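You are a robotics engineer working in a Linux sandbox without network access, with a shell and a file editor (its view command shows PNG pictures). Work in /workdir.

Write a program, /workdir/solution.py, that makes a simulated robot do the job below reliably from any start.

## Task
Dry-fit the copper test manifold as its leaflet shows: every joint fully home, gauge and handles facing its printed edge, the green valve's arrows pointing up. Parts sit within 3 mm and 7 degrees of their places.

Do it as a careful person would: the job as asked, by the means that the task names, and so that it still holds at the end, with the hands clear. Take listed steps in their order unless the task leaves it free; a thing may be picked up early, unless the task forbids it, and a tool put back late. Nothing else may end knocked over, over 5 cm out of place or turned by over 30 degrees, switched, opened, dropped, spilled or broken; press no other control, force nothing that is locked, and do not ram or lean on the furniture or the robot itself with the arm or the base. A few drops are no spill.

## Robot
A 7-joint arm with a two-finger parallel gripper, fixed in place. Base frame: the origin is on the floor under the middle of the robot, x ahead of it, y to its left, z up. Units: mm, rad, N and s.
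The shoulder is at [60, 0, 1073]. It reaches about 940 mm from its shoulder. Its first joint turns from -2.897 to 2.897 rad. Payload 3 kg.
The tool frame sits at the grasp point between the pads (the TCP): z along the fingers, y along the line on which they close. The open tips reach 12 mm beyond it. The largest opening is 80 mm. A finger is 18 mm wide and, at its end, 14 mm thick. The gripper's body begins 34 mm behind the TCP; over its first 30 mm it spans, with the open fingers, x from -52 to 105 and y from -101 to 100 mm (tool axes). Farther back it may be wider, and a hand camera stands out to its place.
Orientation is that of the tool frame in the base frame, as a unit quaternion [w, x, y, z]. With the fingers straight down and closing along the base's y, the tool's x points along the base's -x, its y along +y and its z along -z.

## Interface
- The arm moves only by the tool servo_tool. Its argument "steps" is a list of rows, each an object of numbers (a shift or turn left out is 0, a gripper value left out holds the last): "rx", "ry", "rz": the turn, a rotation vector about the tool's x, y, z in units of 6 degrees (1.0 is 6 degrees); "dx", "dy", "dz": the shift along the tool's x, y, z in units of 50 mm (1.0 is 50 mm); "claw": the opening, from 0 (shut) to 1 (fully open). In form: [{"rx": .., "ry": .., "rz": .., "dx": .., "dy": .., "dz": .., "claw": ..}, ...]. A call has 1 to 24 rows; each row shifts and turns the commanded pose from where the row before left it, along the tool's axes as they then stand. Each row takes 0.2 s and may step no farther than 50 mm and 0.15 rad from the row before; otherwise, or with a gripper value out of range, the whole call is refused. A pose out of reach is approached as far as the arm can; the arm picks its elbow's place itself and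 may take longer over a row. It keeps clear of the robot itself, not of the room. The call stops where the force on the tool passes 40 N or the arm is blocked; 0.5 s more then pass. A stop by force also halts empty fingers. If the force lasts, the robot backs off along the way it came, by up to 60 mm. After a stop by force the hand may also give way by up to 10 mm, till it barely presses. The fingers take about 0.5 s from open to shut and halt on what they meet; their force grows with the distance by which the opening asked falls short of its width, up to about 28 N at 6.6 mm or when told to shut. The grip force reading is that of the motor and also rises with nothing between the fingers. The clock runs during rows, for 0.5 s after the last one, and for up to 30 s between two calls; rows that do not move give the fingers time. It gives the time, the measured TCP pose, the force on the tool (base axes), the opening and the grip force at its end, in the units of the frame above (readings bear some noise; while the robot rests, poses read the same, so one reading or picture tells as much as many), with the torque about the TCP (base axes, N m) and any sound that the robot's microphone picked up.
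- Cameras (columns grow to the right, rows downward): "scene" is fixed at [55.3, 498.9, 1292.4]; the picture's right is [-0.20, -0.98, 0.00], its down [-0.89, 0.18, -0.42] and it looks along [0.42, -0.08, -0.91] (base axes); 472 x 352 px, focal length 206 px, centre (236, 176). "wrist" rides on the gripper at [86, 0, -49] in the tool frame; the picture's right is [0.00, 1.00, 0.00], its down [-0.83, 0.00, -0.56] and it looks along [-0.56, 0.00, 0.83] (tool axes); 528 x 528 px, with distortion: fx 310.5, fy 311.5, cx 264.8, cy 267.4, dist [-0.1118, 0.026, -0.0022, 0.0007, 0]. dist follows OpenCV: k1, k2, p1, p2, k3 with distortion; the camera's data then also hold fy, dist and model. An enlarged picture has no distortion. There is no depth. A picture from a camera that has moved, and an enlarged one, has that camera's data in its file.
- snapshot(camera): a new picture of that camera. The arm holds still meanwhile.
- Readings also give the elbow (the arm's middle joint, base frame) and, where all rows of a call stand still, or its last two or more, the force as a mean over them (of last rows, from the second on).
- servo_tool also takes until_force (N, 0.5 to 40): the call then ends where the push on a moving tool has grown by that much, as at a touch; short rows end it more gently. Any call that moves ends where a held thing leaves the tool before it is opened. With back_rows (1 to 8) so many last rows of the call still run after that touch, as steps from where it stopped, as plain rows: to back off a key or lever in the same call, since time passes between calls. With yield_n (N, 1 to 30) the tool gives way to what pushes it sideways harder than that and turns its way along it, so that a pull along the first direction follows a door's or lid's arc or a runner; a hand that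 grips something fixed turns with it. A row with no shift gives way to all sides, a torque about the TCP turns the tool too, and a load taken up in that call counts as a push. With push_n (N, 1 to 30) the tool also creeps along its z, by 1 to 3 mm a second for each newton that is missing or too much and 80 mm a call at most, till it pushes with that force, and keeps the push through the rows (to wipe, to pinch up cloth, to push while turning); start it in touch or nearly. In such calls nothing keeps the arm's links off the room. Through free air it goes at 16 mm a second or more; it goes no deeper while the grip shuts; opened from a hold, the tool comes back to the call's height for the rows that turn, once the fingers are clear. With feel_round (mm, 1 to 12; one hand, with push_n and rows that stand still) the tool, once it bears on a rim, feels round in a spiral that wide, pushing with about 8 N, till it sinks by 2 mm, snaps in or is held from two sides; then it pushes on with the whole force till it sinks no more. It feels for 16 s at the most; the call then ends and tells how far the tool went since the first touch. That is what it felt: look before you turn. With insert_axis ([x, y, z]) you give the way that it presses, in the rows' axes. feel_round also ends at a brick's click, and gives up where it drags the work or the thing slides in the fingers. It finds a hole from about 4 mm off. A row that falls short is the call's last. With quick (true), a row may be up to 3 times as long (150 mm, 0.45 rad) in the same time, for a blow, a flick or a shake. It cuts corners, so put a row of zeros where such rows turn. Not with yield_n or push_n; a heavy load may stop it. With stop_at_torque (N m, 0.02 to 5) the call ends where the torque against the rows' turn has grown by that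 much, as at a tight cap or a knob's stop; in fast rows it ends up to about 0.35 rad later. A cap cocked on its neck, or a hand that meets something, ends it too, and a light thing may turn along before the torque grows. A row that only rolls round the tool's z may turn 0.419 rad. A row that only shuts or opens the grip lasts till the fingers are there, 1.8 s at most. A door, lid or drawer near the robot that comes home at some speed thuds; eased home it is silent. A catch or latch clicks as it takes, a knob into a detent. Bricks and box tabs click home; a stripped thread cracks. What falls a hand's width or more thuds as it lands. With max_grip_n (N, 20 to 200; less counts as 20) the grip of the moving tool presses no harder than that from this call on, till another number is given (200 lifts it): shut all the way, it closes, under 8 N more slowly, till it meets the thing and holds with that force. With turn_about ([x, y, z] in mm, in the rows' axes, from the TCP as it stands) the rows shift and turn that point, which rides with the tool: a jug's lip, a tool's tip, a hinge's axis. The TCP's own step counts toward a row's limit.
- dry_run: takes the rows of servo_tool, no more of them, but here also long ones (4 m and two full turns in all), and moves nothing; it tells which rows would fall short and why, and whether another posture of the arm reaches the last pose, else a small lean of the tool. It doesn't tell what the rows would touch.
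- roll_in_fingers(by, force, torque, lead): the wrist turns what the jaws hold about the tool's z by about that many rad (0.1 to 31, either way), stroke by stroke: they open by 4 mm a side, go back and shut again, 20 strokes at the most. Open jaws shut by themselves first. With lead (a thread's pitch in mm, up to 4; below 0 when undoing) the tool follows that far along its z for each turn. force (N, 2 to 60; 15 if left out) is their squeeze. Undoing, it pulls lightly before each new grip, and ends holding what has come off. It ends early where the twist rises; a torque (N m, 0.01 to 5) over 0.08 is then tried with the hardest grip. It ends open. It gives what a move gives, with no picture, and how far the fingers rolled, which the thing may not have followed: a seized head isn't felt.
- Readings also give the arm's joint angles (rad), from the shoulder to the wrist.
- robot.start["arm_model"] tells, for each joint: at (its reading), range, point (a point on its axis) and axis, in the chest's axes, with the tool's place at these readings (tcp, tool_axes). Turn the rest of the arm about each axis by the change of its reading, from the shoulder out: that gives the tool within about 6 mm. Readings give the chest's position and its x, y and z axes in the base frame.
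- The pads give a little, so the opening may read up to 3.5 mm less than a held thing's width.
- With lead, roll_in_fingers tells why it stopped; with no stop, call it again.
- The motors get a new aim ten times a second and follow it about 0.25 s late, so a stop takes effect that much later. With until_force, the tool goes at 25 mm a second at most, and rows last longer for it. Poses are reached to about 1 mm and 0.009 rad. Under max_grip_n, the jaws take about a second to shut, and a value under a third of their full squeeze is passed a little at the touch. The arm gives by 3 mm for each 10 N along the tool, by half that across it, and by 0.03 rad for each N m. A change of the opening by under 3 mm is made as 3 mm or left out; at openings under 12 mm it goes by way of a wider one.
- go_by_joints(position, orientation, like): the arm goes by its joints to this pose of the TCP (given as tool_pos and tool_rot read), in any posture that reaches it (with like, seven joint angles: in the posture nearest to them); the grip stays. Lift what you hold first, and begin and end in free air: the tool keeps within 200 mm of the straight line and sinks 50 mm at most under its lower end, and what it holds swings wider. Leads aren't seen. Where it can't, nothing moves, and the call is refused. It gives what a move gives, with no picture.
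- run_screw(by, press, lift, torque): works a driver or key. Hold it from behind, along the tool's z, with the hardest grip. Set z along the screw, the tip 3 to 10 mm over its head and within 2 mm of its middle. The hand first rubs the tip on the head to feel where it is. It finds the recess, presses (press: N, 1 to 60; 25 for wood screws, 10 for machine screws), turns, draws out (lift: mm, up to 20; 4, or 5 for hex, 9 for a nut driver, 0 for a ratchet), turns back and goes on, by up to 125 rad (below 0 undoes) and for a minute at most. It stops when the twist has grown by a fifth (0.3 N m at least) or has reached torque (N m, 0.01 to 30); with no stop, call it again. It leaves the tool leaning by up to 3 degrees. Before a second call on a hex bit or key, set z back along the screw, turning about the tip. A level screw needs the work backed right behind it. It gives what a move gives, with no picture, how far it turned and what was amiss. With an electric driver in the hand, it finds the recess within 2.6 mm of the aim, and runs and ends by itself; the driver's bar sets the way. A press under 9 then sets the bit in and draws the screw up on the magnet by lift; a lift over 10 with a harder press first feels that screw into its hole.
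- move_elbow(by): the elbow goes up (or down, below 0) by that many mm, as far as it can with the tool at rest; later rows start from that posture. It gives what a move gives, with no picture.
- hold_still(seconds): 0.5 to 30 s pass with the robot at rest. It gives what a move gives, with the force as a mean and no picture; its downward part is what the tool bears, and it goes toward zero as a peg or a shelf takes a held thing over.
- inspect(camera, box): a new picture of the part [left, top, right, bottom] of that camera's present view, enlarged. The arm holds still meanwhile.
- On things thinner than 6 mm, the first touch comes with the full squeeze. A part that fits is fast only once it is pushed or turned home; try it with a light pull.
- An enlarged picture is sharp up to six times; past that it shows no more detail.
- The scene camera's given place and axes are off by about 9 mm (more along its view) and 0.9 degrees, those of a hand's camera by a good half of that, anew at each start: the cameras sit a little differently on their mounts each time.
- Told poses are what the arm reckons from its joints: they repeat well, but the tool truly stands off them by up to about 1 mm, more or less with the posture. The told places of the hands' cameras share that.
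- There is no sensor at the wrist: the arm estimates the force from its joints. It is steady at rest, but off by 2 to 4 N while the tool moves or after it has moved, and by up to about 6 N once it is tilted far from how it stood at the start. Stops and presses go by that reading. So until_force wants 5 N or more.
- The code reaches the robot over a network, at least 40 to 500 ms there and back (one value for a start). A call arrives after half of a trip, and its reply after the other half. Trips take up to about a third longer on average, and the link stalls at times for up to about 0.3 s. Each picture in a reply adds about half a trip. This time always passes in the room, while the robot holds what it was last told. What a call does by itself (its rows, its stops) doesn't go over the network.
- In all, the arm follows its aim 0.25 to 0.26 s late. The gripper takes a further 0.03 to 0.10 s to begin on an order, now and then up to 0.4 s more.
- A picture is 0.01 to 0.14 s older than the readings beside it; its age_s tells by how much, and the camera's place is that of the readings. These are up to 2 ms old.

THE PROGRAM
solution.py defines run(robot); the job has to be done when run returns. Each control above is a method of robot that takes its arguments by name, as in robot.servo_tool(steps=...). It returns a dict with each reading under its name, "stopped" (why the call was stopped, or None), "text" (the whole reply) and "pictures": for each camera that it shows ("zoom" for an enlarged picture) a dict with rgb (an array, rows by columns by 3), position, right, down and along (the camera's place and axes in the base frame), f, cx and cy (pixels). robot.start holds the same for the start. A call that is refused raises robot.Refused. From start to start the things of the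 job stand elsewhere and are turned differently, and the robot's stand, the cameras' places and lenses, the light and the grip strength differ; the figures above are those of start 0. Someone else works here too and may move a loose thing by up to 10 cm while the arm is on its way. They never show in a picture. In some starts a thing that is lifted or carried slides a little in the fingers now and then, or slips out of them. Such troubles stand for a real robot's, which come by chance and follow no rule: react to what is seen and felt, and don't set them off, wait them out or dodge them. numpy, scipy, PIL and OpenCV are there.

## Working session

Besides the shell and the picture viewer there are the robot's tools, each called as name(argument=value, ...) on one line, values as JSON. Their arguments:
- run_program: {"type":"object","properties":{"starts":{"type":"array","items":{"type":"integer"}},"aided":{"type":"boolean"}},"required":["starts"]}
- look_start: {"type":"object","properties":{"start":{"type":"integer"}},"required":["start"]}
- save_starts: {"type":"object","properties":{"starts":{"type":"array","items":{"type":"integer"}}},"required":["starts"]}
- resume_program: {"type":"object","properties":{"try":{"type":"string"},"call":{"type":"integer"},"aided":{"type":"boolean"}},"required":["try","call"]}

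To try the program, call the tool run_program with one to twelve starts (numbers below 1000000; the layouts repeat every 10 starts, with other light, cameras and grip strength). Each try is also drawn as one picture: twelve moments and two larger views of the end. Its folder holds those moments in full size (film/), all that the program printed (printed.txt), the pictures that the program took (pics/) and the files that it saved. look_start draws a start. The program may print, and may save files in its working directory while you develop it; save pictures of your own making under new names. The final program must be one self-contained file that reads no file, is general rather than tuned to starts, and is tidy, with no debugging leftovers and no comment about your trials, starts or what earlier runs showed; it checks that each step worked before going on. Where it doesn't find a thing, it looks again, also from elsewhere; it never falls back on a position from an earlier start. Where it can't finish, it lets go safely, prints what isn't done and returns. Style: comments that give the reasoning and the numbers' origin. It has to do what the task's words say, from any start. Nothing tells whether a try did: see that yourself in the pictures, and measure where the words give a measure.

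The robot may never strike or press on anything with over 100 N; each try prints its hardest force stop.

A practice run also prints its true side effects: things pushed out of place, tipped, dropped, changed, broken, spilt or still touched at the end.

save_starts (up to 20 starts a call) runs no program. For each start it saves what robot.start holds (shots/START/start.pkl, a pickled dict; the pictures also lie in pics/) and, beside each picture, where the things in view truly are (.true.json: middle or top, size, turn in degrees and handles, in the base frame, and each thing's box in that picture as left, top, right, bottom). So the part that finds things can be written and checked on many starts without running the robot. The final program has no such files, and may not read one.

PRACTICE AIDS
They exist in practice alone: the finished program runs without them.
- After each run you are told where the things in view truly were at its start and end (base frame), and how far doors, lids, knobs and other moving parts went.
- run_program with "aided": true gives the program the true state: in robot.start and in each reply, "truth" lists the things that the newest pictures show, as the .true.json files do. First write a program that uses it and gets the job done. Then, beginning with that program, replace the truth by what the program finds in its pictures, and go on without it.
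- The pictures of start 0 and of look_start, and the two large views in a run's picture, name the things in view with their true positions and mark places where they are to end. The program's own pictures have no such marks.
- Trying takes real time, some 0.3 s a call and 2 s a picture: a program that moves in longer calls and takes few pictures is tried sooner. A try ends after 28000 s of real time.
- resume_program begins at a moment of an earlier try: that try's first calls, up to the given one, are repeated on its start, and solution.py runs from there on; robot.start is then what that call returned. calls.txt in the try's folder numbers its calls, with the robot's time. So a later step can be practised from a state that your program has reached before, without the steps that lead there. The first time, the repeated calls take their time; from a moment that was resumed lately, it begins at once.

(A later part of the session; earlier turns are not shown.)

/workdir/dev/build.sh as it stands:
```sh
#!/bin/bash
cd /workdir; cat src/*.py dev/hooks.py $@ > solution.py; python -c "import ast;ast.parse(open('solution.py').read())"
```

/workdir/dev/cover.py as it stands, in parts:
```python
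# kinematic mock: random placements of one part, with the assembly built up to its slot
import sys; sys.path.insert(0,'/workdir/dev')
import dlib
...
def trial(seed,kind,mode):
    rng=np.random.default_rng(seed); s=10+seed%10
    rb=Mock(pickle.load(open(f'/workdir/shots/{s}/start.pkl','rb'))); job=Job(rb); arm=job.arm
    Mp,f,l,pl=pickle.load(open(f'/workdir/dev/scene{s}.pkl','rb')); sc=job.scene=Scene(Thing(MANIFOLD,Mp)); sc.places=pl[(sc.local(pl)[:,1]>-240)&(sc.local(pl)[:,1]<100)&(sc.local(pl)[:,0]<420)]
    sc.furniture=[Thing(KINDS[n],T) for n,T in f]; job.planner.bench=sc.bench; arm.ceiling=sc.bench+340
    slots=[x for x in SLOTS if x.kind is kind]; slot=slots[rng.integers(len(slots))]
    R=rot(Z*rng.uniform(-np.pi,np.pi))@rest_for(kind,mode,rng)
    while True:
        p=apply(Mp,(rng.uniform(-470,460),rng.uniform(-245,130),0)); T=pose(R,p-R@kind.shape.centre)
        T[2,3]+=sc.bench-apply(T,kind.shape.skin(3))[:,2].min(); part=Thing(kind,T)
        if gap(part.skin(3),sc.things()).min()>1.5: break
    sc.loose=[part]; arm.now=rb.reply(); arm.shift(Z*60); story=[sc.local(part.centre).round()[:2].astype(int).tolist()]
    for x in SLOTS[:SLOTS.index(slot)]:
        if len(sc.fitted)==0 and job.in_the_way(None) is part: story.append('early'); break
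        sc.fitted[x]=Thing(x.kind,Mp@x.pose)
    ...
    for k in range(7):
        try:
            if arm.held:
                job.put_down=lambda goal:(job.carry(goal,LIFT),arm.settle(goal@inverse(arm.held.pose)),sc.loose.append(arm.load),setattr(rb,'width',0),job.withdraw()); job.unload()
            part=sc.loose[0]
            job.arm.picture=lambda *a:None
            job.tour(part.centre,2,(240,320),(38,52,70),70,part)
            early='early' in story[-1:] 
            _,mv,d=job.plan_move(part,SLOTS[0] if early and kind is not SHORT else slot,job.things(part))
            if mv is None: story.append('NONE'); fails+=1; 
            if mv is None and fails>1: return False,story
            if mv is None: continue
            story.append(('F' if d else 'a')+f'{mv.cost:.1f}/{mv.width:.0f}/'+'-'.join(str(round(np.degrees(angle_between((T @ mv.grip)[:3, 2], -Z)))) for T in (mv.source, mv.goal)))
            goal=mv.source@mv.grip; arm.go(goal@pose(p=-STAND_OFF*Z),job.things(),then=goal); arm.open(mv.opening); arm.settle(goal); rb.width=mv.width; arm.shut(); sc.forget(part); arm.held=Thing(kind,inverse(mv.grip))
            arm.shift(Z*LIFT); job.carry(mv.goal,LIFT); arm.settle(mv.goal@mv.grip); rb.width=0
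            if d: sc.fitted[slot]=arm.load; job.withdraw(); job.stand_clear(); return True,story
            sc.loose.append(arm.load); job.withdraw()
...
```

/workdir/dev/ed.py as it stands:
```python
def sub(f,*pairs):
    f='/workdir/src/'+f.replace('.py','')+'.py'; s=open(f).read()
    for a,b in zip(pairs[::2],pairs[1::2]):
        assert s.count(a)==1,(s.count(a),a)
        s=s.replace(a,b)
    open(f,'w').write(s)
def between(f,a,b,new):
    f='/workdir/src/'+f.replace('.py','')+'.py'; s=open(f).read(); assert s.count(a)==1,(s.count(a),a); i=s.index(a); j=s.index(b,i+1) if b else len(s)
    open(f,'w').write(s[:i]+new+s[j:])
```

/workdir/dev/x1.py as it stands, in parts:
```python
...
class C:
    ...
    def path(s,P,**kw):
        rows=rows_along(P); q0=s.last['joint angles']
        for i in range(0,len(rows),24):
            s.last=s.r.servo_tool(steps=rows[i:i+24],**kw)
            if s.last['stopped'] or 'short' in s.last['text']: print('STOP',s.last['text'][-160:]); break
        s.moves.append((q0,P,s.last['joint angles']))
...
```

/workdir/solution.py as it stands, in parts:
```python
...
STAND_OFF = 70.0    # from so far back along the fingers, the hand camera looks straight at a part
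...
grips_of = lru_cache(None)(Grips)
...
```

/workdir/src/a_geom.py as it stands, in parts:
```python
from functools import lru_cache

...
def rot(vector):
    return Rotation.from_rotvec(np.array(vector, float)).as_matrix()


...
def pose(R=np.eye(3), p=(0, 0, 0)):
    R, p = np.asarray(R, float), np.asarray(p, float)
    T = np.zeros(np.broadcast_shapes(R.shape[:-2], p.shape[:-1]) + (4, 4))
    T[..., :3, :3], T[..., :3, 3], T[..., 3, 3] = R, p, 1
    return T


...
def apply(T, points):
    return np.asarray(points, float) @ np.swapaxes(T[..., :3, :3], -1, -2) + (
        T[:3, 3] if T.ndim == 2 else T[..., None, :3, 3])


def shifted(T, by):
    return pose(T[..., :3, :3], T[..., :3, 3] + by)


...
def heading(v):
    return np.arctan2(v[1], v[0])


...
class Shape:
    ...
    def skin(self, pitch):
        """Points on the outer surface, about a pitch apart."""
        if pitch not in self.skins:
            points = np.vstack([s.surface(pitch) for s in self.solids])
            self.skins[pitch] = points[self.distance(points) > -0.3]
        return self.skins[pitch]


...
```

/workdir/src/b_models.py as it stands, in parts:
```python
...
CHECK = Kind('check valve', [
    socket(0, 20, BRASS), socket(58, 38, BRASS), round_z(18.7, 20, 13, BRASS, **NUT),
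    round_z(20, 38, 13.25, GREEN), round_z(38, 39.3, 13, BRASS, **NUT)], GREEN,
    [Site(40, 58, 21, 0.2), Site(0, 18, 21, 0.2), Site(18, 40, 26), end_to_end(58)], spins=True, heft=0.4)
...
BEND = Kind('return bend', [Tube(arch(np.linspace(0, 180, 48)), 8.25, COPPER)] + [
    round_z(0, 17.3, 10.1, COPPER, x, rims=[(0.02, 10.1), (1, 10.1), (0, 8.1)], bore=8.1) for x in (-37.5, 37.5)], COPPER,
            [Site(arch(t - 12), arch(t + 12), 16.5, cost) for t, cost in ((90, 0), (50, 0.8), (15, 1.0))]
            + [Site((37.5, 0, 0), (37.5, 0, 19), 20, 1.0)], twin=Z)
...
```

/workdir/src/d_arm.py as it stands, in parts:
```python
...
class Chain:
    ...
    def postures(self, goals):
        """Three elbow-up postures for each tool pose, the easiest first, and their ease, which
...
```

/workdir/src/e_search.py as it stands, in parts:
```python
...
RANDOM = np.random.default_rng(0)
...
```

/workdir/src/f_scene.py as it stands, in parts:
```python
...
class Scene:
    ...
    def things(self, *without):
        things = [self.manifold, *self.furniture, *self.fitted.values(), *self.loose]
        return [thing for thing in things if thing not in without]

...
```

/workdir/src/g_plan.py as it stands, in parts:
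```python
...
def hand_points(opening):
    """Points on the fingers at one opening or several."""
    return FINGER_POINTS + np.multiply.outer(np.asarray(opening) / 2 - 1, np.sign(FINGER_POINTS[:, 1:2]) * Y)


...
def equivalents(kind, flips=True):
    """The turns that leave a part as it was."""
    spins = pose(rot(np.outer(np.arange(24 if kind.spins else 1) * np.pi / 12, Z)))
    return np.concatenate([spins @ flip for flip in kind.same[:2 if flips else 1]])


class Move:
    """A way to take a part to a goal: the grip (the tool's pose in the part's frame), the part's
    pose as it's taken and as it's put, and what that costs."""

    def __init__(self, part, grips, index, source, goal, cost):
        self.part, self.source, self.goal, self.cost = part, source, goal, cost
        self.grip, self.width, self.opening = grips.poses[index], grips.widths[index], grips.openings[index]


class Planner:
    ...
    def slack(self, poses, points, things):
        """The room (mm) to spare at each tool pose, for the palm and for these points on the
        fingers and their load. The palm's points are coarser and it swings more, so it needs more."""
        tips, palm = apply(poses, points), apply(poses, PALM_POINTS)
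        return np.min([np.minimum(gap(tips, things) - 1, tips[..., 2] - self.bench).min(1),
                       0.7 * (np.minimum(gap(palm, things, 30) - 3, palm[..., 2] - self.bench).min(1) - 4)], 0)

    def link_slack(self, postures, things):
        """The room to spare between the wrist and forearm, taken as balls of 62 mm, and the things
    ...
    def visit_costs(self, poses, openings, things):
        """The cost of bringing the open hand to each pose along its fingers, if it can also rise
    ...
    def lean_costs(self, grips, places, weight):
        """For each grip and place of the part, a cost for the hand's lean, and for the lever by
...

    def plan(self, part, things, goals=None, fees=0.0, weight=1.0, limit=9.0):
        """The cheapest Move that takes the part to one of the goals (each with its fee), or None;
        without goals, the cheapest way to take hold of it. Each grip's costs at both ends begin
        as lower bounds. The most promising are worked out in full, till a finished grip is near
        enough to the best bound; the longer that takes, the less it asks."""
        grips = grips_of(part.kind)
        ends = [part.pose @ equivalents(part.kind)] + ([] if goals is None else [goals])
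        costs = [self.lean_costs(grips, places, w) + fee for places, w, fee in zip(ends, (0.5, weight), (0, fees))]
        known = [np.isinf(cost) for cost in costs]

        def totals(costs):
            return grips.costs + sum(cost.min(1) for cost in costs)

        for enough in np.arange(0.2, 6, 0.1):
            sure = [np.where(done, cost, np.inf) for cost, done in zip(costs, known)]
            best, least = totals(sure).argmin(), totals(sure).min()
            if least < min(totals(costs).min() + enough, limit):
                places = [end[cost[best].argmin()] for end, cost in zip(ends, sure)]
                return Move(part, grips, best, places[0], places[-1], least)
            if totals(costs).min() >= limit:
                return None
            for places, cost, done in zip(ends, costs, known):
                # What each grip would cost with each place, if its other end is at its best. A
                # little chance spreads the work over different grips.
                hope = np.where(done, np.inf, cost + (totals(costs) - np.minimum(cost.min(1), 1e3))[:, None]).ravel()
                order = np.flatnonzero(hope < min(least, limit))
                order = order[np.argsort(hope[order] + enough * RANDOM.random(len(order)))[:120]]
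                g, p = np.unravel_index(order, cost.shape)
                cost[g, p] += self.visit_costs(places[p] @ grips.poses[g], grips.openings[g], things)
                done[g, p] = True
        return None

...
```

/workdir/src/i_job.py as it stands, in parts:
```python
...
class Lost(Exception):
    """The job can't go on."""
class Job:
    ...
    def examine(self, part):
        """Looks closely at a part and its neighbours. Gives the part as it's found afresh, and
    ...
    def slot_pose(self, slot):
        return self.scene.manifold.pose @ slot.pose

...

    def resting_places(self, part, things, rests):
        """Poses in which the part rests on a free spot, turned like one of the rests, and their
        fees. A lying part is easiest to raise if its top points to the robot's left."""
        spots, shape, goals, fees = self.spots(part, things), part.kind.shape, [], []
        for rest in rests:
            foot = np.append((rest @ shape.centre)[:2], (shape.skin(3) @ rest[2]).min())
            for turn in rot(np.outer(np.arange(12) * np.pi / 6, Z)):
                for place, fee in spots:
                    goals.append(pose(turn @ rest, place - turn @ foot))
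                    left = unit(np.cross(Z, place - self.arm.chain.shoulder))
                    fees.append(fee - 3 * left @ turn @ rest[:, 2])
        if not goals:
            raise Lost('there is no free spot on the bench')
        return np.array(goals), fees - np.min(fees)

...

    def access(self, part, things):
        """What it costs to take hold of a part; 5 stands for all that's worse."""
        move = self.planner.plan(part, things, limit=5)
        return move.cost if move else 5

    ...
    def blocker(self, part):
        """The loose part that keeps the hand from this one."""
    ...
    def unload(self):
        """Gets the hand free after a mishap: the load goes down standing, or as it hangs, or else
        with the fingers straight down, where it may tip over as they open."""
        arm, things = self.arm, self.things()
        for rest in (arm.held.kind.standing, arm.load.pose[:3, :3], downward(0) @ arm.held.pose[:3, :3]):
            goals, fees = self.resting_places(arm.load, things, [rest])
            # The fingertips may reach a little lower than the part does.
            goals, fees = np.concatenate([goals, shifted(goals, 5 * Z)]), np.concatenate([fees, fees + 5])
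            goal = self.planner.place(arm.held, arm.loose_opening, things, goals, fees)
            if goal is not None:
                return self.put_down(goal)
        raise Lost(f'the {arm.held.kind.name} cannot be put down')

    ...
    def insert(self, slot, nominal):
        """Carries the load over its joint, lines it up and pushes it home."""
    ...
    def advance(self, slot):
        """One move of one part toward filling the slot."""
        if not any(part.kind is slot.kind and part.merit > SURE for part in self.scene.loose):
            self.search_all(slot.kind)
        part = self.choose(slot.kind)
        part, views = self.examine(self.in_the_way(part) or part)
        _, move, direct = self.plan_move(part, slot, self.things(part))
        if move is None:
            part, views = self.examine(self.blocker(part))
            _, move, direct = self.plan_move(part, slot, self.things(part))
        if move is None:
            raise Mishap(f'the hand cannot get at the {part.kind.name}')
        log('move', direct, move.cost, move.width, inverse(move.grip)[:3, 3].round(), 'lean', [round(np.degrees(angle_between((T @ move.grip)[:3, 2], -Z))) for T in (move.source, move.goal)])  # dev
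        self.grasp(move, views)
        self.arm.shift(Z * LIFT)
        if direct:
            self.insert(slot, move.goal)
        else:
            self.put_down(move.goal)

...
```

```bash
cd /workdir; cat > dev/w.py <<'EOF'
import sys; sys.path.insert(0,'/workdir/dev')
from cover import *
np.set_printoptions(precision=2,suppress=True,linewidth=220)
class Stop(Exception): pass
def pm(self,part,slot,things,look_ahead=True):
    pl=self.planner; kind=part.kind; g=grips_of(kind); sc=self.scene
    c,s=np.cos(np.pi/8),np.sin(np.pi/8)
    G=pose(np.column_stack([[0,s,c],np.cross([0,c,-s],[0,s,c]),[0,c,-s]]),(0,-3,57))
    def rep(T):
        for t in T:
            out=[]
            for back,up in ((0,0),(1,0),(0,1),(1,1)):
                m=shifted(t@pose(p=-back*STAND_OFF*Z),up*LIFT*Z); s=[pl.slack(m[None],hand_points(34),[x])[0] for x in things]; out.append(f'{min(s):.0f} {things[np.argmin(s)].kind.name[:7]}')
            q,e=pl.chain.postures(np.array([t,t@pose(p=-STAND_OFF*Z)])); 
            print('from',(-sc.manifold.pose[:3,:3].T@t[:3,2]).round(1)[:2],out,e[:,0],pl.link_slack(q[:,0],things).round())
    for spot in ((130,-150),(40,-200)):
      print('source',spot)
      for ang in range(0,360,45):
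        R=rot(Z*np.radians(ang))@rot(Y*np.pi/2); p=apply(sc.manifold.pose,(*spot,13)); p[2]=sc.bench+13.2
        T=pose(R,p-R@kind.shape.centre)@equivalents(kind,False)@G; rep(T[[T[:,2,2].argmin()]])
      print('goal'); p[2]=sc.bench
      rep(pose(p=p)@equivalents(kind,False)[::3]@G)
    raise Stop
Job.plan_move=pm
try: trial(2,CHECK,'lie')
except Stop: pass
EOF
export OMP_NUM_THREADS=1 OPENBLAS_NUM_THREADS=1; timeout 300 python dev/w.py; grep -n "def map_bench" -A32 src/f_scene.py
```

```text
source (130, -150)
from [0.  0.4] ['-10 manifol', '-11 ball co', '-10 short r', '-5 ball co'] [0.48 0.41] [-15.  33.]
from [-0.3  0.3] ['-9 manifol', '-7 ball co', '-6 ball co', '6 ball co'] [0.28 0.04] [-10.  33.]
from [-0.4  0. ] ['2 manifol', '17 medium ', '13 ball co', '17 long ri'] [ 0.26 -1.  ] [26. 29.]
from [-0.3 -0.3] ['2 manifol', '38 manifol', '25 manifol', '58 manifol'] [-0.47 -1.  ] [-10.  15.]
from [-0.  -0.4] ['2 manifol', '44 fitting', '31 fitting', '61 fitting'] [-0.34 -0.33] [47. 23.]
from [ 0.3 -0.3] ['2 manifol', '27 fitting', '14 fitting', '54 fitting'] [0.4  0.24] [47. 13.]
from [ 0.4 -0. ] ['-10 fitting', '10 ball co', '6 ball co', '15 ball co'] [0.48 0.44] [ 90. 107.]
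from [0.3 0.3] ['-6 ball co', '-6 ball co', '-1 ball co', '9 ball co'] [0.5 0.5] [34. 55.]
goal
from [ 0.9 -0. ] ['1 ball co', '10 fitting', '1 ball co', '35 ball co'] [0.5 0.5] [45. 72.]
from [0.7 0.7] ['-6 ball co', '-12 ball co', '-6 ball co', '-5 ball co'] [0.5 0.5] [20. 57.]
from [0.  0.9] ['-6 short r', '-9 long ri', '-6 ball co', '-10 ball co'] [0.5 0.5] [-39.   5.]
from [-0.7  0.7] ['-8 medium ', '-9 wheel v', '-7 ball co', '-6 long ri'] [0.5 0.5] [-38. -32.]
from [-0.9  0. ] ['9 wheel v', '-5 wheel v', '4 wheel v', '-4 wheel v'] [0.48 0.48] [ 7. 28.]
from [-0.7 -0.7] ['15 manifol', '33 manifol', '35 manifol', '65 manifol'] [-0.32 -1.  ] [-12. -64.]
from [-0.  -0.9] ['12 fitting', '32 fitting', '37 fitting', '48 fitting'] [-1. -1.] [-122. -145.]
from [ 0.7 -0.7] ['10 fitting', '13 fitting', '24 fitting', '40 fitting'] [0.41 0.38] [39. 41.]
source (40, -200)
from [0.  0.4] ['2 manifol', '6 long ri', '10 manifol', '6 long ri'] [0.4  0.44] [18. 33.]
from [-0.3  0.3] ['2 manifol', '-6 wheel v', '11 wheel v', '-4 wheel v'] [0.17 0.22] [ 2. 63.]
from [-0.4  0. ] ['2 manifol', '16 wheel v', '16 wheel v', '16 wheel v'] [ 0.17 -1.  ] [-10.  -1.]
from [-0.3 -0.3] ['2 manifol', '47 manifol', '34 manifol', '73 manifol'] [-1. -1.] [-34. -51.]
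from [-0.  -0.4] ['2 manifol', '47 manifol', '34 manifol', '80 manifol'] [-0.62 -1.  ] [-50.  -6.]
from [ 0.3 -0.3] ['2 manifol', '44 fitting', '34 manifol', '60 fitting'] [-0.1 -1. ] [ 11. -51.]
from [ 0.4 -0. ] ['2 manifol', '22 fitting', '28 fitting', '54 fitting'] [0.29 0.19] [13. 15.]
from [0.3 0.3] ['2 manifol', '10 manifol', '18 manifol', '13 ball co'] [0.37 0.38] [51. 33.]
goal
from [ 0.9 -0. ] ['15 manifol', '18 fitting', '27 manifol', '38 manifol'] [0.48 0.5 ] [45. 72.]
from [0.7 0.7] ['-5 ball co', '-6 ball co', '9 ball co', '-6 long ri'] [0.5 0.5] [-40.   6.]
from [0.  0.9] ['-9 long ri', '-8 long ri', '-9 long ri', '-8 long ri'] [0.5 0.5] [-35.  -7.]
from [-0.7  0.7] ['-8 wheel v', '-7 wheel v', '-6 wheel v', '-7 wheel v'] [0.5 0.5] [-51. -28.]
from [-0.9  0. ] ['15 manifol', '21 wheel v', '21 wheel v', '21 wheel v'] [0.42 0.48] [20. 36.]
from [-0.7 -0.7] ['15 manifol', '33 manifol', '47 manifol', '66 manifol'] [-0.05 -0.82] [-53. -75.]
from [-0.  -0.9] ['15 manifol', '33 manifol', '47 manifol', '66 manifol'] [-1. -1.] [-126. -150.]
from [ 0.7 -0.7] ['15 manifol', '24 fitting', '41 fitting', '51 fitting'] [0.13 0.12] [-39. -49.]
177:    def map_bench(self, views):
178-        """Finds where the bench is, by its plain grey; the floor and the next table are tinted."""
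179-        x, y = np.meshgrid(np.arange(-620, 621, 10), np.arange(-420, 321, 10))
180-        points = apply(self.manifold.pose, np.dstack([x, y, 0 * x]))
181-        seen = grey = 0
182-        for view in (view.resized(0.4) for view in views):
183-            bare = (view.clear() > 0) & np.isinf(view.render(self.things())[0])
184-            plain = bare & (np.linalg.norm(view.tint(), axis=2) < 0.07) & (view.rgb.max(2) > 50)
185-            seen, grey = (n + sample(m.astype(np.float32), view.project(points)) for n, m in ((seen, bare), (grey, plain)))
186-        bench = ((seen > 0.9) & (grey > 0.5 * seen)) | (gap(points, self.things()) < 25)
187-        regions, _ = ndimage.label(ndimage.distance_transform_edt(np.pad(bench, 1))[1:-1, 1:-1] * 10 > 55)
188-        self.places = points[(regions == regions[(x == 0) & (y == 0)]) & (y < 100)]
189-
190-    def rested(self, part, views, known):
191-        """A part that is seen about on the bench is really on it; that fixes its distance better
192-        than two views do."""
193-        clearance = part.skin(3)[:, 2].min() - self.bench
194-        if abs(clearance) > 4:
195-            return part
196-        return polish(Thing(part.kind, shifted(part.pose, -Z * clearance)), views, known, RESTING, (2, 1))
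197-
198-    def identify(self, seed, colour, views):
199-        """The part that best explains the colour at the seed, or None if none fits."""
200-        kinds, known = [kind for kind in MARKS[colour] if self.wanted(kind)], self.things()
201-        views = sorted((v for v in views if v.sees(seed)), key=lambda v: -v.scale(seed))[:6]
202-        radius = max(kind.shape.reach for kind in kinds) * 1.6 + 10
203-        sheets = [Evidence(view.around(seed, radius, 0.9), known) for view in views]
204-        if len(views) < 2 or np.mean([sample(s.gain[colour], s.view.project(seed + 3 * CUBE)).max() for s in sheets]) < 0.15:
205-            return None
206-        # The leaflet bears nothing, though it shows pictures of pipes.
207-        near = [t for t in known if t.distance(seed) < radius and t.kind is not LEAFLET]
208-
209-        def unrest(kind, poses):
```

```bash
cd /workdir; cat > dev/e1.py <<'EOF'
import sys; sys.path.insert(0,'/workdir/dev')
from ed import *
sub('g_plan','''class Move:
''','''# The poses in which a move may find or leave a part, a fee for each, and how much the hand's lean counts there.
End = namedtuple('End', 'poses fees weight')


class Move:
''','''    def plan(self, part, things, goals=None, fees=0.0, weight=1.0, limit=9.0):
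        """The cheapest Move that takes the part to one of the goals (each with its fee), or None;
        without goals, the cheapest way to take hold of it. Each grip's costs at both ends begin
        as lower bounds. The most promising are worked out in full, till a finished grip is near
        enough to the best bound; the longer that takes, the less it asks."""
        grips = grips_of(part.kind)
        ends = [part.pose @ equivalents(part.kind)] + ([] if goals is None else [goals])
        costs = [self.lean_costs(grips, places, w) + fee for places, w, fee in zip(ends, (0.5, weight), (0, fees))]
''','''    def plan(self, part, things, goal=None, source=None, limit=9.0):
        """The cheapest Move that takes the part from where it is (or from another End) to the goal,
        or None; without a goal, the cheapest way to take hold of it. Each grip's costs at both
        ends begin as lower bounds. The most promising are worked out in full, till a finished
        grip is near enough to the best bound; the longer that takes, the less it asks."""
        grips = grips_of(part.kind)
        ends = [source or End(part.pose @ equivalents(part.kind), 0.0, 0.5)] + ([goal] if goal else [])
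        costs = [self.lean_costs(grips, end.poses, end.weight) + end.fees for end in ends]
''','places = [end[cost[best].argmin()] for end, cost in zip(ends, sure)]','places = [end.poses[cost[best].argmin()] for end, cost in zip(ends, sure)]',
'for places, cost, done in zip(ends, costs, known):','for end, cost, done in zip(ends, costs, known):',
'self.visit_costs(places[p] @ grips.poses[g]','self.visit_costs(end.poses[p] @ grips.poses[g]')
sub('a_geom','from functools','from collections import namedtuple\nfrom functools')
between('i_job','    def resting_places(','    def access(','''    def resting_places(self, part, things, rests, chance=0.0):
        """The End at which the part rests on a free spot, turned like one of the rests."""
        spots, shape, poses, fees = self.spots(part, things), part.kind.shape, [], []
        for rest in rests:
            foot = np.append((rest @ shape.centre)[:2], (shape.skin(3) @ rest[2]).min())
            for turn in rot(np.outer(np.arange(16) * np.pi / 8, Z)):
                for place, fee in spots:
                    poses.append(pose(turn @ rest, place - turn @ foot))
                    fees.append(fee + chance * RANDOM.random())
        if not poses:
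            raise Lost('there is no free spot on the bench')
        return End(np.array(poses), fees - np.min(fees), 0.5)

    def plan_move(self, part, slot, things):
        """The next Move for a part, or None, and whether it goes into the slot. It does if the part
        is of that kind and one grip serves both ends at ease; else the part is put where it can be
        gripped better, standing if it can be. Each such stop on the bench costs 2."""
        kind, options = part.kind, [(np.inf, None, False)]

        def least():
            return min(option[0] for option in options)

        ends = [(self.resting_places(part, things, [kind.standing]), 2)]
        if kind is slot.kind:
            ends.insert(0, (End(self.slot_pose(slot) @ equivalents(kind, flips=kind is BEND), 0.0, 1.0), 0))
        for end, toll in ends:
            if least() > 4 and (move := self.planner.plan(part, things, end)):
                options.append((move.cost + toll, move, toll == 0))
        # Else it's first laid where it can be raised from; that place is found from the far end.
        for rests in [kind.lying] + ([] if kind.spins else [[part.pose[:3, :3]]]):
            for end, toll in ends[::-1]:
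                if least() > 6.5 and (later := self.planner.plan(part, things, end, self.resting_places(part, things, rests))):
                    if move := self.planner.plan(part, things, End(later.source @ equivalents(kind), 0.0, 0.5)):
                        options.append((move.cost + 1 + (later.cost + toll) / 2 + 3, move, False))
        # As a last resort, any other place and face may do better than this one.
        for rests in (kind.lying, [part.pose[:3, :3]]):
            if least() == np.inf and (move := self.planner.plan(part, things, self.resting_places(part, things, rests, 2))):
                options.append((move.cost, move, False))
        return min(options, key=lambda option: option[0])[1:]

''')
sub('i_job','''            goals, fees = self.resting_places(arm.load, things, [rest])
''','''            goals, fees, _ = self.resting_places(arm.load, things, [rest])
''','''        _, move, direct = self.plan_move(part, slot, self.things(part))
        if move is None:
            part, views = self.examine(self.blocker(part))
            _, move, direct''','''        move, direct = self.plan_move(part, slot, self.things(part))
        if move is None:
            part, views = self.examine(self.blocker(part))
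            move, direct''')
EOF
python dev/e1.py; sed -i 's/_,mv,d=job.plan_move/mv,d=job.plan_move/' dev/cover.py; head -12 src/a_geom.py; sed -n 209,275p src/f_scene.py
```

```text
from collections import namedtuple
from functools import lru_cache

import cv2
import numpy as np
from scipy import ndimage
from scipy.spatial import cKDTree
from scipy.spatial.transform import Rotation

# ----------------------------------------------------------------------------- geometry
# A pose is a 4 x 4 matrix; lengths are in mm and angles in rad.

        def unrest(kind, poses):
            """A part doesn't reach into other things, nor float, nor is it a second skin of one."""
            points = apply(poses, kind.probes)
            gaps = gap(points, near)
            least = np.minimum(gaps, points[..., 2] - self.bench).min(1)
            return (60 * np.maximum(-2.5 - least, 0) + 12 * np.clip(least - 3, 0, 30)
                    + 900 * ramp((gaps < 1).mean(1), 0.55, 0.8))

        options = []
        for kind in kinds:
            # Parts mostly stand or lie level, so most of the guesses do.
            level = rot(np.outer(RANDOM.integers(4, size=300), X) * np.pi / 2) @ rot(
                np.outer(RANDOM.integers(4, size=300), Z) * np.pi / 2)
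            turns = np.vstack([any_heading(300) @ kind.standing, any_heading(300) @ level,
                               Rotation.random(400, random_state=RANDOM).as_matrix()])
            options.append((kind, *search(kind, sheets, guesses_at(kind, colour, [seed], turns), unrest)))
        best = max(score for *_, score in options)
        if best < 60:
            return None
        # Turned end for end or back to front a part covers nearly the same pixels, and so do the
        # small brass parts among each other; fine edges have to decide between these.
        options = [(kind, T) for kind, T, score in options if score > 0.75 * best]
        options += [(kind, search(kind, sheets, (T @ kind.flip(axis))[None], unrest, keep=1)[0]) for kind, T in options
                    for axis in {TAIL: [X], SILENCER: [X], GAUGE: [Z], BEND: [X]}.get(kind, [])]
        things = [polish(Thing(kind, T), views, known, FREE, (2, 1)) for kind, T in options]
        scores = [np.mean([s.score(t.kind, t.pose[None], 0.8) for s in sheets]) - unrest(t.kind, t.pose[None])[0] for t in things]
        thing = self.rested(things[np.argmax([score * t.merit for score, t in zip(scores, things)])], views, known)
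        seen, right = np.sum([sheet.tally(thing) for sheet in sheets], 0)
        thing.note = [(t.kind.name[:5], round(s), round(t.merit, 2)) for s, t in zip(scores, things)], round(seen, 1), round(right / max(seen, .8), 2)  # dev
        thing.merit *= min(right / max(seen, 0.8) / 0.7, 1) * min(max(scores) / 150, 1)
        return thing if thing.merit > 0.4 else None

    def shows(self, thing, views, instead_of=None):
        """How much of the thing the views should show, and what share of that has its colour."""
        reach = thing.kind.shape.reach
        views = [view.around(thing.centre, reach + 5, 0.9) for view in views if view.sees(thing.centre)]
        seen, right = sum((Evidence(view, self.things(thing, instead_of)).tally(thing) for view in views), np.zeros(2))
        return seen, right / max(seen, 1e-3)

    def review(self, views, middle, size):
        """Brings the loose parts up to date in a box of this size, square to the manifold. Each
        find explains its pixels away, so that nothing is counted twice. Gives the new finds."""
        for thing in list(self.loose):
            seen, right = self.shows(thing, views)
            if seen > 0.8 and right < 0.4:
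                log('gone', thing.kind.name, self.local(thing.centre), seen, right)  # dev
                self.loose.remove(thing)
        frame, finds, tried = self.manifold.pose, [], []
        low, high = (self.local(middle) + side * np.array(size) / 2 for side in (-1, 1))
        low[2] = max(low[2], 6)
        for _ in range(2):
            sheets = [Evidence(view.resized(min(0.6, 0.7 / view.scale(middle))), self.things()) for view in views]
            before = len(finds)
            for colour, field in zip(MARKS, volume(sheets, list(MARKS), frame, low, high, 4)):
                for _, seed in peaks(field, frame, low, 4, 0.1)[:40] if any(map(self.wanted, MARKS[colour])) else []:
                    if gap(seed, self.things()) < 4 or any(
                            c == colour and np.linalg.norm(seed - p) < 20 for c, p in tried):
                        continue
                    found = self.identify(seed, colour, views)
                    if found:
                        finds.append(found)
                        self.loose.append(found)
                    else:
                        tried.append((colour, seed))
            if len(finds) == before:
                break
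        return finds
```

```bash
cd /workdir; grep -n "spins" src/*.py | grep -v "Kind(\|Site(" | cut -c1-190; grep -n "class Thing" -A16 src/b_models.py; export OMP_NUM_THREADS=1 OPENBLAS_NUM_THREADS=1; { (timeout 560 python dev/cover.py 0 10 check:lie check:upside > /tmp/c1.txt 2>&1 &) ; timeout 560 python dev/cover.py 0 10 tail:lie short:lie cock:lie silencer:lie medium:lie > /tmp/c2.txt 2>&1; while pgrep -f cover.py >/dev/null; do sleep 2; done; cat /tmp/c1.txt /tmp/c2.txt; }
```

```text
src/b_models.py:39:    """One kind of thing. `mark` is the colour to seek it by; `spins` says that a turn about its
src/b_models.py:43:    def __init__(self, name, solids, mark, sites=(), spins=False, twin=None, heft=0.15, back=-Y, slouch=0.0):
src/b_models.py:44:        self.name, self.shape, self.mark, self.sites, self.spins = name, Shape(solids), mark, sites, spins
src/b_models.py:49:        self.lying = rot(np.cross(Z, back) * np.pi / 2) @ rot(np.outer(range(4 if spins else 1), Z) * np.pi / 2)
src/g_plan.py:31:            closings = rot(np.outer(np.arange(1 if kind.spins else 16) * np.pi / 8, axis)) @ frame_along(axis)[:, 0]
src/g_plan.py:71:    spins = pose(rot(np.outer(np.arange(24 if kind.spins else 1) * np.pi / 12, Z)))
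src/g_plan.py:72:    return np.concatenate([spins @ flip for flip in kind.same[:2 if flips else 1]])
src/i_job.py:172:        for rests in [kind.lying] + ([] if kind.spins else [[part.pose[:3, :3]]]):
src/i_job.py:381:        turn = 0.0 if part.kind.spins or part.kind is BEND else heading(fault[:3, 0])
src/i_job.py:472:        telling = [s for s in SLOTS if not s.kind.spins or all(s not in other.below for other in SLOTS)]
57:class Thing:
58-    """A thing of some kind at a pose in the base frame; `merit` (0 to 1) is how well it matched
59-    the pictures in which it was found."""
60-
61-    def __init__(self, kind, where, merit=1.0):
62-        self.kind, self.pose, self.merit = kind, where, merit
63-
64-    @property
65-    def centre(self):
66-        return apply(self.pose, self.kind.shape.centre)
67-
68-    def skin(self, pitch):
69-        return apply(self.pose, self.kind.shape.skin(pitch))
70-
71-    def distance(self, points):
72-        return gap(np.asarray(points), [self], np.inf)
73-
   1 False [-444, 38] NONE NONE
   2 True [208, -175] a3.7/58/4-19 a2.8/21/22-68 F0.5/26/11-11
   4 False [36, 93] NONE NONE
   9 True [384, -235] a1.6/26/11-11 a2.9/21/22-68 F0.5/26/11-11
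check:lie 8 of 10 moves 17 193 s
   0 True [-219, -230] a2.9/21/67-23 a2.7/21/22-68 F0.3/21/0-0
   1 True [414, -191] a3.9/21/79-11 !the arm fell short of  a1.1/26/15-11 F4.9/21/45-45
   2 True [-192, 60] a3.8/21/67-23 a2.6/21/22-68 F0.3/21/0-0
   3 True [71, -210] a3.7/21/45-45 a2.7/21/22-68 F0.3/26/11-11
   4 True [36, 93] early a1.0/21/11-11 a3.4/21/79-11 a2.5/21/0-15 a2.7/21/22-68 F0.3/21/0-0
   5 True [-204, -225] a2.9/21/67-23 a2.6/21/23-68 F0.3/21/0-0
   6 True [-151, -107] a3.0/21/67-23 a2.6/26/0-15 a2.6/21/22-68 F0.3/21/0-0
   8 True [448, -125] a3.6/21/45-45 a2.7/21/22-68 F0.3/26/11-11
   9 True [384, -235] a3.7/21/45-45 a2.9/21/22-68 F0.5/26/11-11
check:upside 10 of 10 moves 32 210 s
   1 False [-444, 38] NONE NONE
   4 False [36, 93] NONE NONE
tail:lie 8 of 10 moves 10 85 s
   1 False [-336, 111] NONE NONE
short:lie 9 of 10 moves 10 59 s
cock:lie 10 of 10 moves 16 43 s
   1 False [-444, 38] NONE NONE
   4 False [36, 93] NONE NONE
silencer:lie 8 of 10 moves 10 50 s
   1 False [-336, 111] NONE NONE
   8 False [-63, -105] NONE NONE
medium:lie 8 of 10 moves 10 35 s
```

```bash
cd /workdir; cat > dev/e1.py <<'EOF'
import sys; sys.path.insert(0,'/workdir/dev')
from ed import *
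sub('g_plan','''# The poses in which a move''','''def alike(part):
    """All poses that a part may be said to have; if it spins, they include those that lie level."""
    roll = heading(part.pose[2]) if part.kind.spins else 0.0
    return part.pose @ pose(rot(Z * roll)) @ equivalents(part.kind)


# The poses in which a move''','End(part.pose @ equivalents(part.kind), 0.0, 0.5)','End(alike(part), 0.0, 0.5)')
sub('i_job','''        for rests in (kind.lying, [part.pose[:3, :3]]):
            if least() == np.inf''','''        for rests in (kind.lying, alike(part)[:1, :3, :3]):
            if least() == np.inf''')
EOF
python dev/e1.py; grep -n "def heading" -A3 src/a_geom.py; sed -i 's/    R=rot(Z\*rng.uniform(-np.pi,np.pi))@rest_for(kind,mode,rng)/    R=rot(Z*rng.uniform(-np.pi,np.pi))@rest_for(kind,mode,rng)@rot(Z*0.13*kind.spins)/' dev/cover.py; export OMP_NUM_THREADS=1 OPENBLAS_NUM_THREADS=1; bash dev/build.sh; timeout 300 python dev/cover.py 10 14 tail:lie short:lie gauge:stand long:stand; cat dev/hooks.py
```

```text
66:def heading(v):
67-    return np.arctan2(v[1], v[0])
68-
69-
tail:lie 4 of 4 moves 7 28 s
short:lie 4 of 4 moves 5 15 s
gauge:stand 4 of 4 moves 4 4 s
long:stand 4 of 4 moves 4 3 s


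# ---- development hooks
import pickle as _pk, time as _tm, sys as _sy
cv2.setNumThreads(1)
np.set_printoptions(suppress=True, precision=2, linewidth=200)
_LOG = open('log.txt', 'w'); _T0 = _tm.time(); _EV = []; _JOB = []; _TR = [None]; _N = [0]
def _f(x):
    if isinstance(x, (float, np.floating)): return f'{x:.2f}'
    if isinstance(x, (list, tuple)): return '(' + ' '.join(_f(y) for y in x) + ')'
    return str(x)
def log(*a):
    s = ' '.join(_f(x) for x in a); _LOG.write(f'[{_N[0]} {_tm.time()-_T0:.0f}s] ' + s + '\n'); _LOG.flush()
    if a[0] in ('MISHAP',): print(_N[0], s[:150])
_NAMES = {'short copper riser':'short riser','medium copper riser':'medium riser','long copper riser':'long riser','blue ball cock':'ball cock','air silencer':'silencer','manifold gauge':'gauge'}
def tr(thing):
    T = _TR[0]
    if not T: return ''
    T = T['things'] if isinstance(T, dict) else T
    c = [t for t in T if _NAMES.get(t['name'], t['name']) == thing.kind.name]
    if not c: return 'T:none'
    t = min(c, key=lambda t: np.linalg.norm(thing.centre - t['centre']))
    d = np.array(t['centre']) - thing.centre
    return 'T:%s yaw %s tilt %d/%d' % (d.round(1), '-' if thing.kind.spins else round(float(np.degrees(wrap(np.radians(t['yaw']) - heading(thing.pose[:3, 0])))), 1), t['tilt'], round(np.degrees(angle_between(thing.pose[:3, 2], Z))))
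def trace(arm, args):
    r = arm.now
    if r['stopped'] and 'until_force' not in args and 'push_n' not in args or 'heard' in r['text'] or 'short' in r['text']:
        log('  reply', r['stopped'], r['text'].split(']]')[-1][-200:].strip())
def _state(job):
    sc, arm = job.scene, job.arm
    d = dict(error=arm.camera.error, cast=arm.camera.cast, in_tool=arm.camera.in_tool, opening=arm.opening, tool=arm.tool, q=arm.now['joint angles'],
             held=arm.held and (arm.held.kind.name, arm.held.pose.copy()), refused=list(arm.planner.refused))
    if sc: d.update(manifold=sc.manifold.pose, furniture=[(t.kind.name, t.pose) for t in sc.furniture], loose=[(t.kind.name, t.pose, t.merit) for t in sc.loose],
                    fitted=[(SLOTS.index(s), t.pose) for s, t in sc.fitted.items()])
    return d
class _Spy:
    def __init__(s, robot): s._r = robot; s.start = robot.start; s.Refused = robot.Refused
    def __getattr__(s, name):
        f = getattr(s._r, name)
        def g(**k):
            _N[0] += 1
            if _JOB:
                with open('states.pkl', 'ab') as h: _pk.dump((_N[0], name, k if name != 'servo_tool' else {a: b for a, b in k.items() if a != 'steps'}, _state(_JOB[0])), h)
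            r = f(**k)
            if 'truth' in r and name in ('inspect', 'snapshot'):
                _TR[0] = r['truth']
                with open('truth.pkl', 'ab') as h: _pk.dump((_N[0], r['truth']), h)
            return r
        return g
_init = Job.__init__
def _new(self, robot): _init(self, _Spy(robot)); _JOB.append(self); _pk.dump({k: v for k, v in robot.start.items() if k != 'pictures'}, open('start.pkl', 'wb'))
Job.__init__ = _new
def report(job):
    sc = job.scene; np.save('places.npy', sc.places)
    log('furniture', [(t.kind.name, sc.local(t.pose[:3, 3])[:2].round(), round(t.merit, 2)) for t in sc.furniture], len(sc.places))
    for t in sc.loose: log('  ', t.kind.name, sc.local(t.centre).round(), round(np.degrees(angle_between(t.pose[:3, 2], Z))), t.merit)
def finish(job):
    print('fitted', len(job.scene.fitted) if job.scene else None, 'calls', _N[0], 'real', round(_tm.time() - _T0), 'cpu', round(_tm.process_time()))
```

run_program(starts=[20,21,28,42], aided=true)

```text
start 20: the program ran to its end; ended at 1095 s after 611 calls; force stops 0; side effects: none; picture: runs/012_start20/film.png
truly, at the start (base frame, mm): short copper riser middle [125.0, 733.0, 755.0], turned -75.0 degrees; blue ball cock middle [598.0, -49.0, 760.0], turned -141.0 degrees; short copper riser middle [140.0, 356.0, 755.0], turned 77.0 degrees; manifold gauge middle [782.0, 121.0, 770.0], turned 87.0 degrees; medium copper riser middle [293.0, 619.0, 785.0], turned -45.0 degrees; wheel valve middle [433.0, 175.0, 757.0], turned -76.0 degrees; hose tail middle [210.0, 758.0, 755.0], turned -104.0 degrees; medium copper riser middle [254.0, 658.0, 785.0], turned -45.0 degrees; check valve middle [541.0, 443.0, 759.0], turned -122.0 degrees;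 short copper riser middle [217.0, 445.0, 755.0], turned -137.0 degrees; return bend middle [233.0, 332.0, 763.0], turned 113.0 degrees; long copper riser middle [215.0, 697.0, 821.0], turned -45.0 degrees; short copper riser middle [136.0, 425.0, 755.0], turned -162.0 degrees; blue ball cock middle [313.0, 229.0, 760.0], turned -171.0 degrees; short copper riser middle [157.0, 601.0, 773.0], turned 0.0 degrees; air silencer middle [535.0, 234.0, 741.0], turned 6.0 degrees
truly, at the end (base frame, mm): short copper riser middle [345.0, 515.0, 871.0], turned -41.0 degrees; blue ball cock middle [339.0, 510.0, 834.0], turned -45.0 degrees; short copper riser middle [452.0, 410.0, 894.0], turned 58.0 degrees; manifold gauge middle [345.0, 515.0, 918.0], turned -46.0 degrees; medium copper riser middle [399.0, 463.0, 810.0], turned -4.0 degrees; wheel valve middle [382.0, 445.0, 856.0], turned -45.0 degrees; hose tail middle [397.0, 461.0, 892.0], turned -135.0 degrees; medium copper riser middle [452.0, 410.0, 809.0], turned -15.0 degrees; check valve middle [452.0, 410.0, 858.0], turned -122.0 degrees; short copper riser middle [346.0, 516.0, 797.0], turned -38.0 degrees; return bend middle [479.0, 384.0, 934.0], turned 135.0 degrees; long copper riser middle [505.0, 357.0, 845.0], turned -178.0 degrees; short copper riser middle [557.0, 304.0, 871.0], turned -164.0 degrees; blue ball cock middle [552.0, 298.0, 834.0], turned -45.0 degrees; air silencer middle [557.0, 304.0, 903.0], turned -2.0 degrees; fittings board middle [635.0, 148.0, 747.0], turned -44.0 degrees
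491 MISHAP the silencer has been moved
The manifold is dry-fitted and checked.
fitted 16 calls 611 real 764 cpu 154

start 21: the program ran to its end; ended at 765 s after 318 calls; force stops 0; side effects: none; picture: runs/012_start21/film.png
truly, at the start (base frame, mm): short copper riser middle [66.0, 592.0, 738.0], turned -135.0 degrees; blue ball cock middle [266.0, 544.0, 779.0], turned 162.0 degrees; short copper riser middle [225.0, 615.0, 774.0], turned -116.0 degrees; manifold gauge middle [473.0, 483.0, 770.0], turned 178.0 degrees; medium copper riser middle [152.0, 760.0, 785.0], turned -45.0 degrees; wheel valve middle [344.0, 342.0, 757.0], turned 163.0 degrees; hose tail middle [78.0, 545.0, 755.0], turned -53.0 degrees; medium copper riser middle [113.0, 799.0, 785.0], turned -45.0 degrees; check valve middle [648.0, 296.0, 777.0], turned 132.0 degrees; short copper riser middle [237.0, 734.0, 755.0], turned 47.0 degrees; return bend middle [-56.0, 817.0, 763.0], turned 82.0 degrees; long copper riser middle [74.0, 838.0, 821.0], turned -45.0 degrees; short copper riser middle [257.0, 704.0, 755.0], turned 28.0 degrees; blue ball cock middle [539.0, 137.0, 742.0], turned 39.0 degrees; short copper riser middle [36.0, 684.0, 773.0], turned 4.0 degrees; air silencer middle [535.0, 497.0, 755.0], turned 31.0 degrees
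truly, at the end (base frame, mm): short copper riser middle [66.0, 592.0, 738.0], turned -135.0 degrees; blue ball cock middle [198.0, 651.0, 834.0], turned -45.0 degrees; short copper riser middle [163.0, 445.0, 755.0], turned 110.0 degrees; manifold gauge middle [473.0, 483.0, 770.0], turned 178.0 degrees; medium copper riser middle [258.0, 605.0, 809.0], turned -112.0 degrees; wheel valve middle [344.0, 342.0, 757.0], turned 163.0 degrees; hose tail middle [78.0, 545.0, 755.0], turned -53.0 degrees; medium copper riser middle [311.0, 552.0, 809.0], turned -94.0 degrees; check valve middle [648.0, 296.0, 777.0], turned 132.0 degrees; short copper riser middle [417.0, 446.0, 797.0], turned 54.0 degrees; return bend middle [-56.0, 817.0, 763.0], turned 82.0 degrees; long copper riser middle [364.0, 499.0, 845.0], turned 23.0 degrees; blue ball cock middle [539.0, 137.0, 742.0], turned 39.0 degrees; short copper riser middle [36.0, 684.0, 773.0], turned 4.0 degrees; air silencer middle [535.0, 497.0, 755.0], turned 31.0 degrees; spring clamp middle [756.0, 190.0, 742.0], turned 25.0 degrees
258 MISHAP the hand cannot get at the ball cock
262 MISHAP the hand cannot get at the ball cock
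266 MISHAP the hand cannot get at the ball cock
270 MISHAP the hand cannot get at the ball cock
274 MISHAP the hand cannot get at the ball cock
278 MISHAP the hand cannot get at the ball cock
282 MISHAP the hand cannot get at the ball cock
285 MISHAP the hand cannot get at the ball cock
289 MISHAP the hand cannot get at the ball cock
293 MISHAP the hand cannot get at the ball cock
297 MISHAP the hand cannot get at the ball cock
301 MISHAP the hand cannot get at the ball cock
305 MISHAP the hand cannot get at the ball cock
309 MISHAP the hand cannot get at the ball cock
313 MISHAP the hand cannot get at the ball cock
317 MISHAP the hand cannot get at the ball cock
Stopped, since the ball cock over socket 5 could not be fitted.
Not done: the ball cock over socket 5, the wheel valve over socket 2, the check valve over socket 3, the short riser over socket 1, the short riser over socket 5, the hose tail over socket 2, the short riser over socket 3, the silencer over socket 5, the gauge over socket 1, the return bend over socket 3 and 4.
fitted 6 calls 318 real 580 cpu 188

start 28: the program ran to its end; ended at 1152 s after 626 calls; force stops 0; side effects: none; picture: runs/012_start28/film.png
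truly, at the start (base frame, mm): short copper riser middle [742.0, 381.0, 755.0], turned -142.0 degrees; blue ball cock middle [538.0, -258.0, 778.0], turned 99.0 degrees; short copper riser middle [704.0, 348.0, 755.0], turned -133.0 degrees; manifold gauge middle [499.0, -32.0, 770.0], turned -155.0 degrees; medium copper riser middle [645.0, 380.0, 785.0], turned -90.0 degrees; wheel valve middle [697.0, -159.0, 775.0], turned -83.0 degrees; hose tail middle [410.0, 201.0, 755.0], turned -166.0 degrees; medium copper riser middle [645.0, 435.0, 785.0], turned -90.0 degrees; check valve middle [631.0, -320.0, 743.0], turned -152.0 degrees; short copper riser middle [375.0, 286.0, 755.0], turned 49.0 degrees; return bend middle [456.0, 272.0, 763.0], turned -137.0 degrees; long copper riser middle [645.0, 490.0, 821.0], turned -90.0 degrees; short copper riser middle [485.0, 534.0, 755.0], turned -52.0 degrees; blue ball cock middle [364.0, -154.0, 760.0], turned 48.0 degrees; air silencer middle [435.0, -332.0, 755.0], turned 5.0 degrees
truly, at the end (base frame, mm): short copper riser middle [610.0, -30.0, 797.0], turned 119.0 degrees; blue ball cock middle [600.0, 270.0, 834.0], turned -90.0 degrees; short copper riser middle [610.0, 270.0, 797.0], turned -107.0 degrees; manifold gauge middle [608.0, 271.0, 918.0], turned -91.0 degrees; medium copper riser middle [609.0, 195.0, 810.0], turned -40.0 degrees; wheel valve middle [585.0, 195.0, 856.0], turned -91.0 degrees; hose tail middle [607.0, 195.0, 892.0], turned -76.0 degrees; medium copper riser middle [610.0, 120.0, 809.0], turned -106.0 degrees; check valve middle [610.0, 120.0, 858.0], turned 117.0 degrees; short copper riser middle [610.0, 120.0, 894.0], turned 60.0 degrees; return bend middle [610.0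, 83.0, 934.0], turned -90.0 degrees; long copper riser middle [610.0, 45.0, 845.0], turned -115.0 degrees; short copper riser middle [609.0, 271.0, 871.0], turned -40.0 degrees; blue ball cock middle [600.0, -30.0, 834.0], turned -89.0 degrees; short copper riser middle [608.0, -29.0, 871.0], turned -38.0 degrees; air silencer middle [608.0, -29.0, 903.0], turned -84.0 degrees
91 MISHAP the short riser slipped out of the fingers
130 MISHAP the short riser has been moved
The manifold is dry-fitted and checked.
fitted 16 calls 626 real 746 cpu 148

start 42: the program ran to its end; ended at 1193 s after 638 calls; force stops 0; side effects: none; picture: runs/012_start42/film.png
truly, at the start (base frame, mm): short copper riser middle [392.0, 9.0, 755.0], turned -14.0 degrees; blue ball cock middle [632.0, -172.0, 760.0], turned 94.0 degrees; short copper riser middle [686.0, 300.0, 755.0], turned -128.0 degrees; manifold gauge middle [420.0, -317.0, 788.0], turned -22.0 degrees; medium copper riser middle [606.0, 325.0, 785.0], turned -90.0 degrees; wheel valve middle [383.0, -408.0, 757.0], turned -88.0 degrees; hose tail middle [588.0, 20.0, 774.0], turned -98.0 degrees; medium copper riser middle [606.0, 380.0, 785.0], turned -90.0 degrees; check valve middle [381.0, -203.0, 759.0], turned -118.0 degrees; short copper riser middle [573.0, 473.0, 755.0], turned -72.0 degrees; return bend middle [455.0, 132.0, 763.0], turned -106.0 degrees; long copper riser middle [607.0, 435.0, 821.0], turned -90.0 degrees; short copper riser middle [640.0, 263.0, 755.0], turned -30.0 degrees; blue ball cock middle [693.0, -332.0, 760.0], turned 57.0 degrees; short copper riser middle [520.0, 404.0, 773.0], turned 77.0 degrees; air silencer middle [539.0, -257.0, 773.0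], turned 93.0 degrees
truly, at the end (base frame, mm): blue ball cock middle [550.0, 170.0, 834.0], turned -90.0 degrees; short copper riser middle [558.0, 170.0, 871.0], turned 33.0 degrees; manifold gauge middle [557.0, 171.0, 918.0], turned -90.0 degrees; medium copper riser middle [559.0, 95.0, 810.0], turned -175.0 degrees; wheel valve middle [535.0, 95.0, 856.0], turned -90.0 degrees; hose tail middle [557.0, 95.0, 892.0], turned 61.0 degrees; medium copper riser middle [560.0, 20.0, 809.0], turned -59.0 degrees; check valve middle [560.0, 20.0, 858.0], turned 60.0 degrees; short copper riser middle [559.0, -129.0, 871.0], turned -165.0 degrees; return bend middle [560.0, -17.0, 934.0], turned -90.0 degrees; long copper riser middle [560.0, -55.0, 845.0], turned -131.0 degrees; short copper riser middle [560.0, 170.0, 797.0], turned 174.0 degrees; blue ball cock middle [550.0, -129.0, 834.0], turned -91.0 degrees; short copper riser middle [560.0, 20.0, 894.0], turned -176.0 degrees; air silencer middle [558.0, -128.0, 903.0], turned -149.0 degrees; manifold leaflet middle [847.0, 51.0, 863.0], turned -91.0 degrees
515 MISHAP the silencer is not where it was seen
The manifold is dry-fitted and checked.
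fitted 16 calls 638 real 767 cpu 152
```

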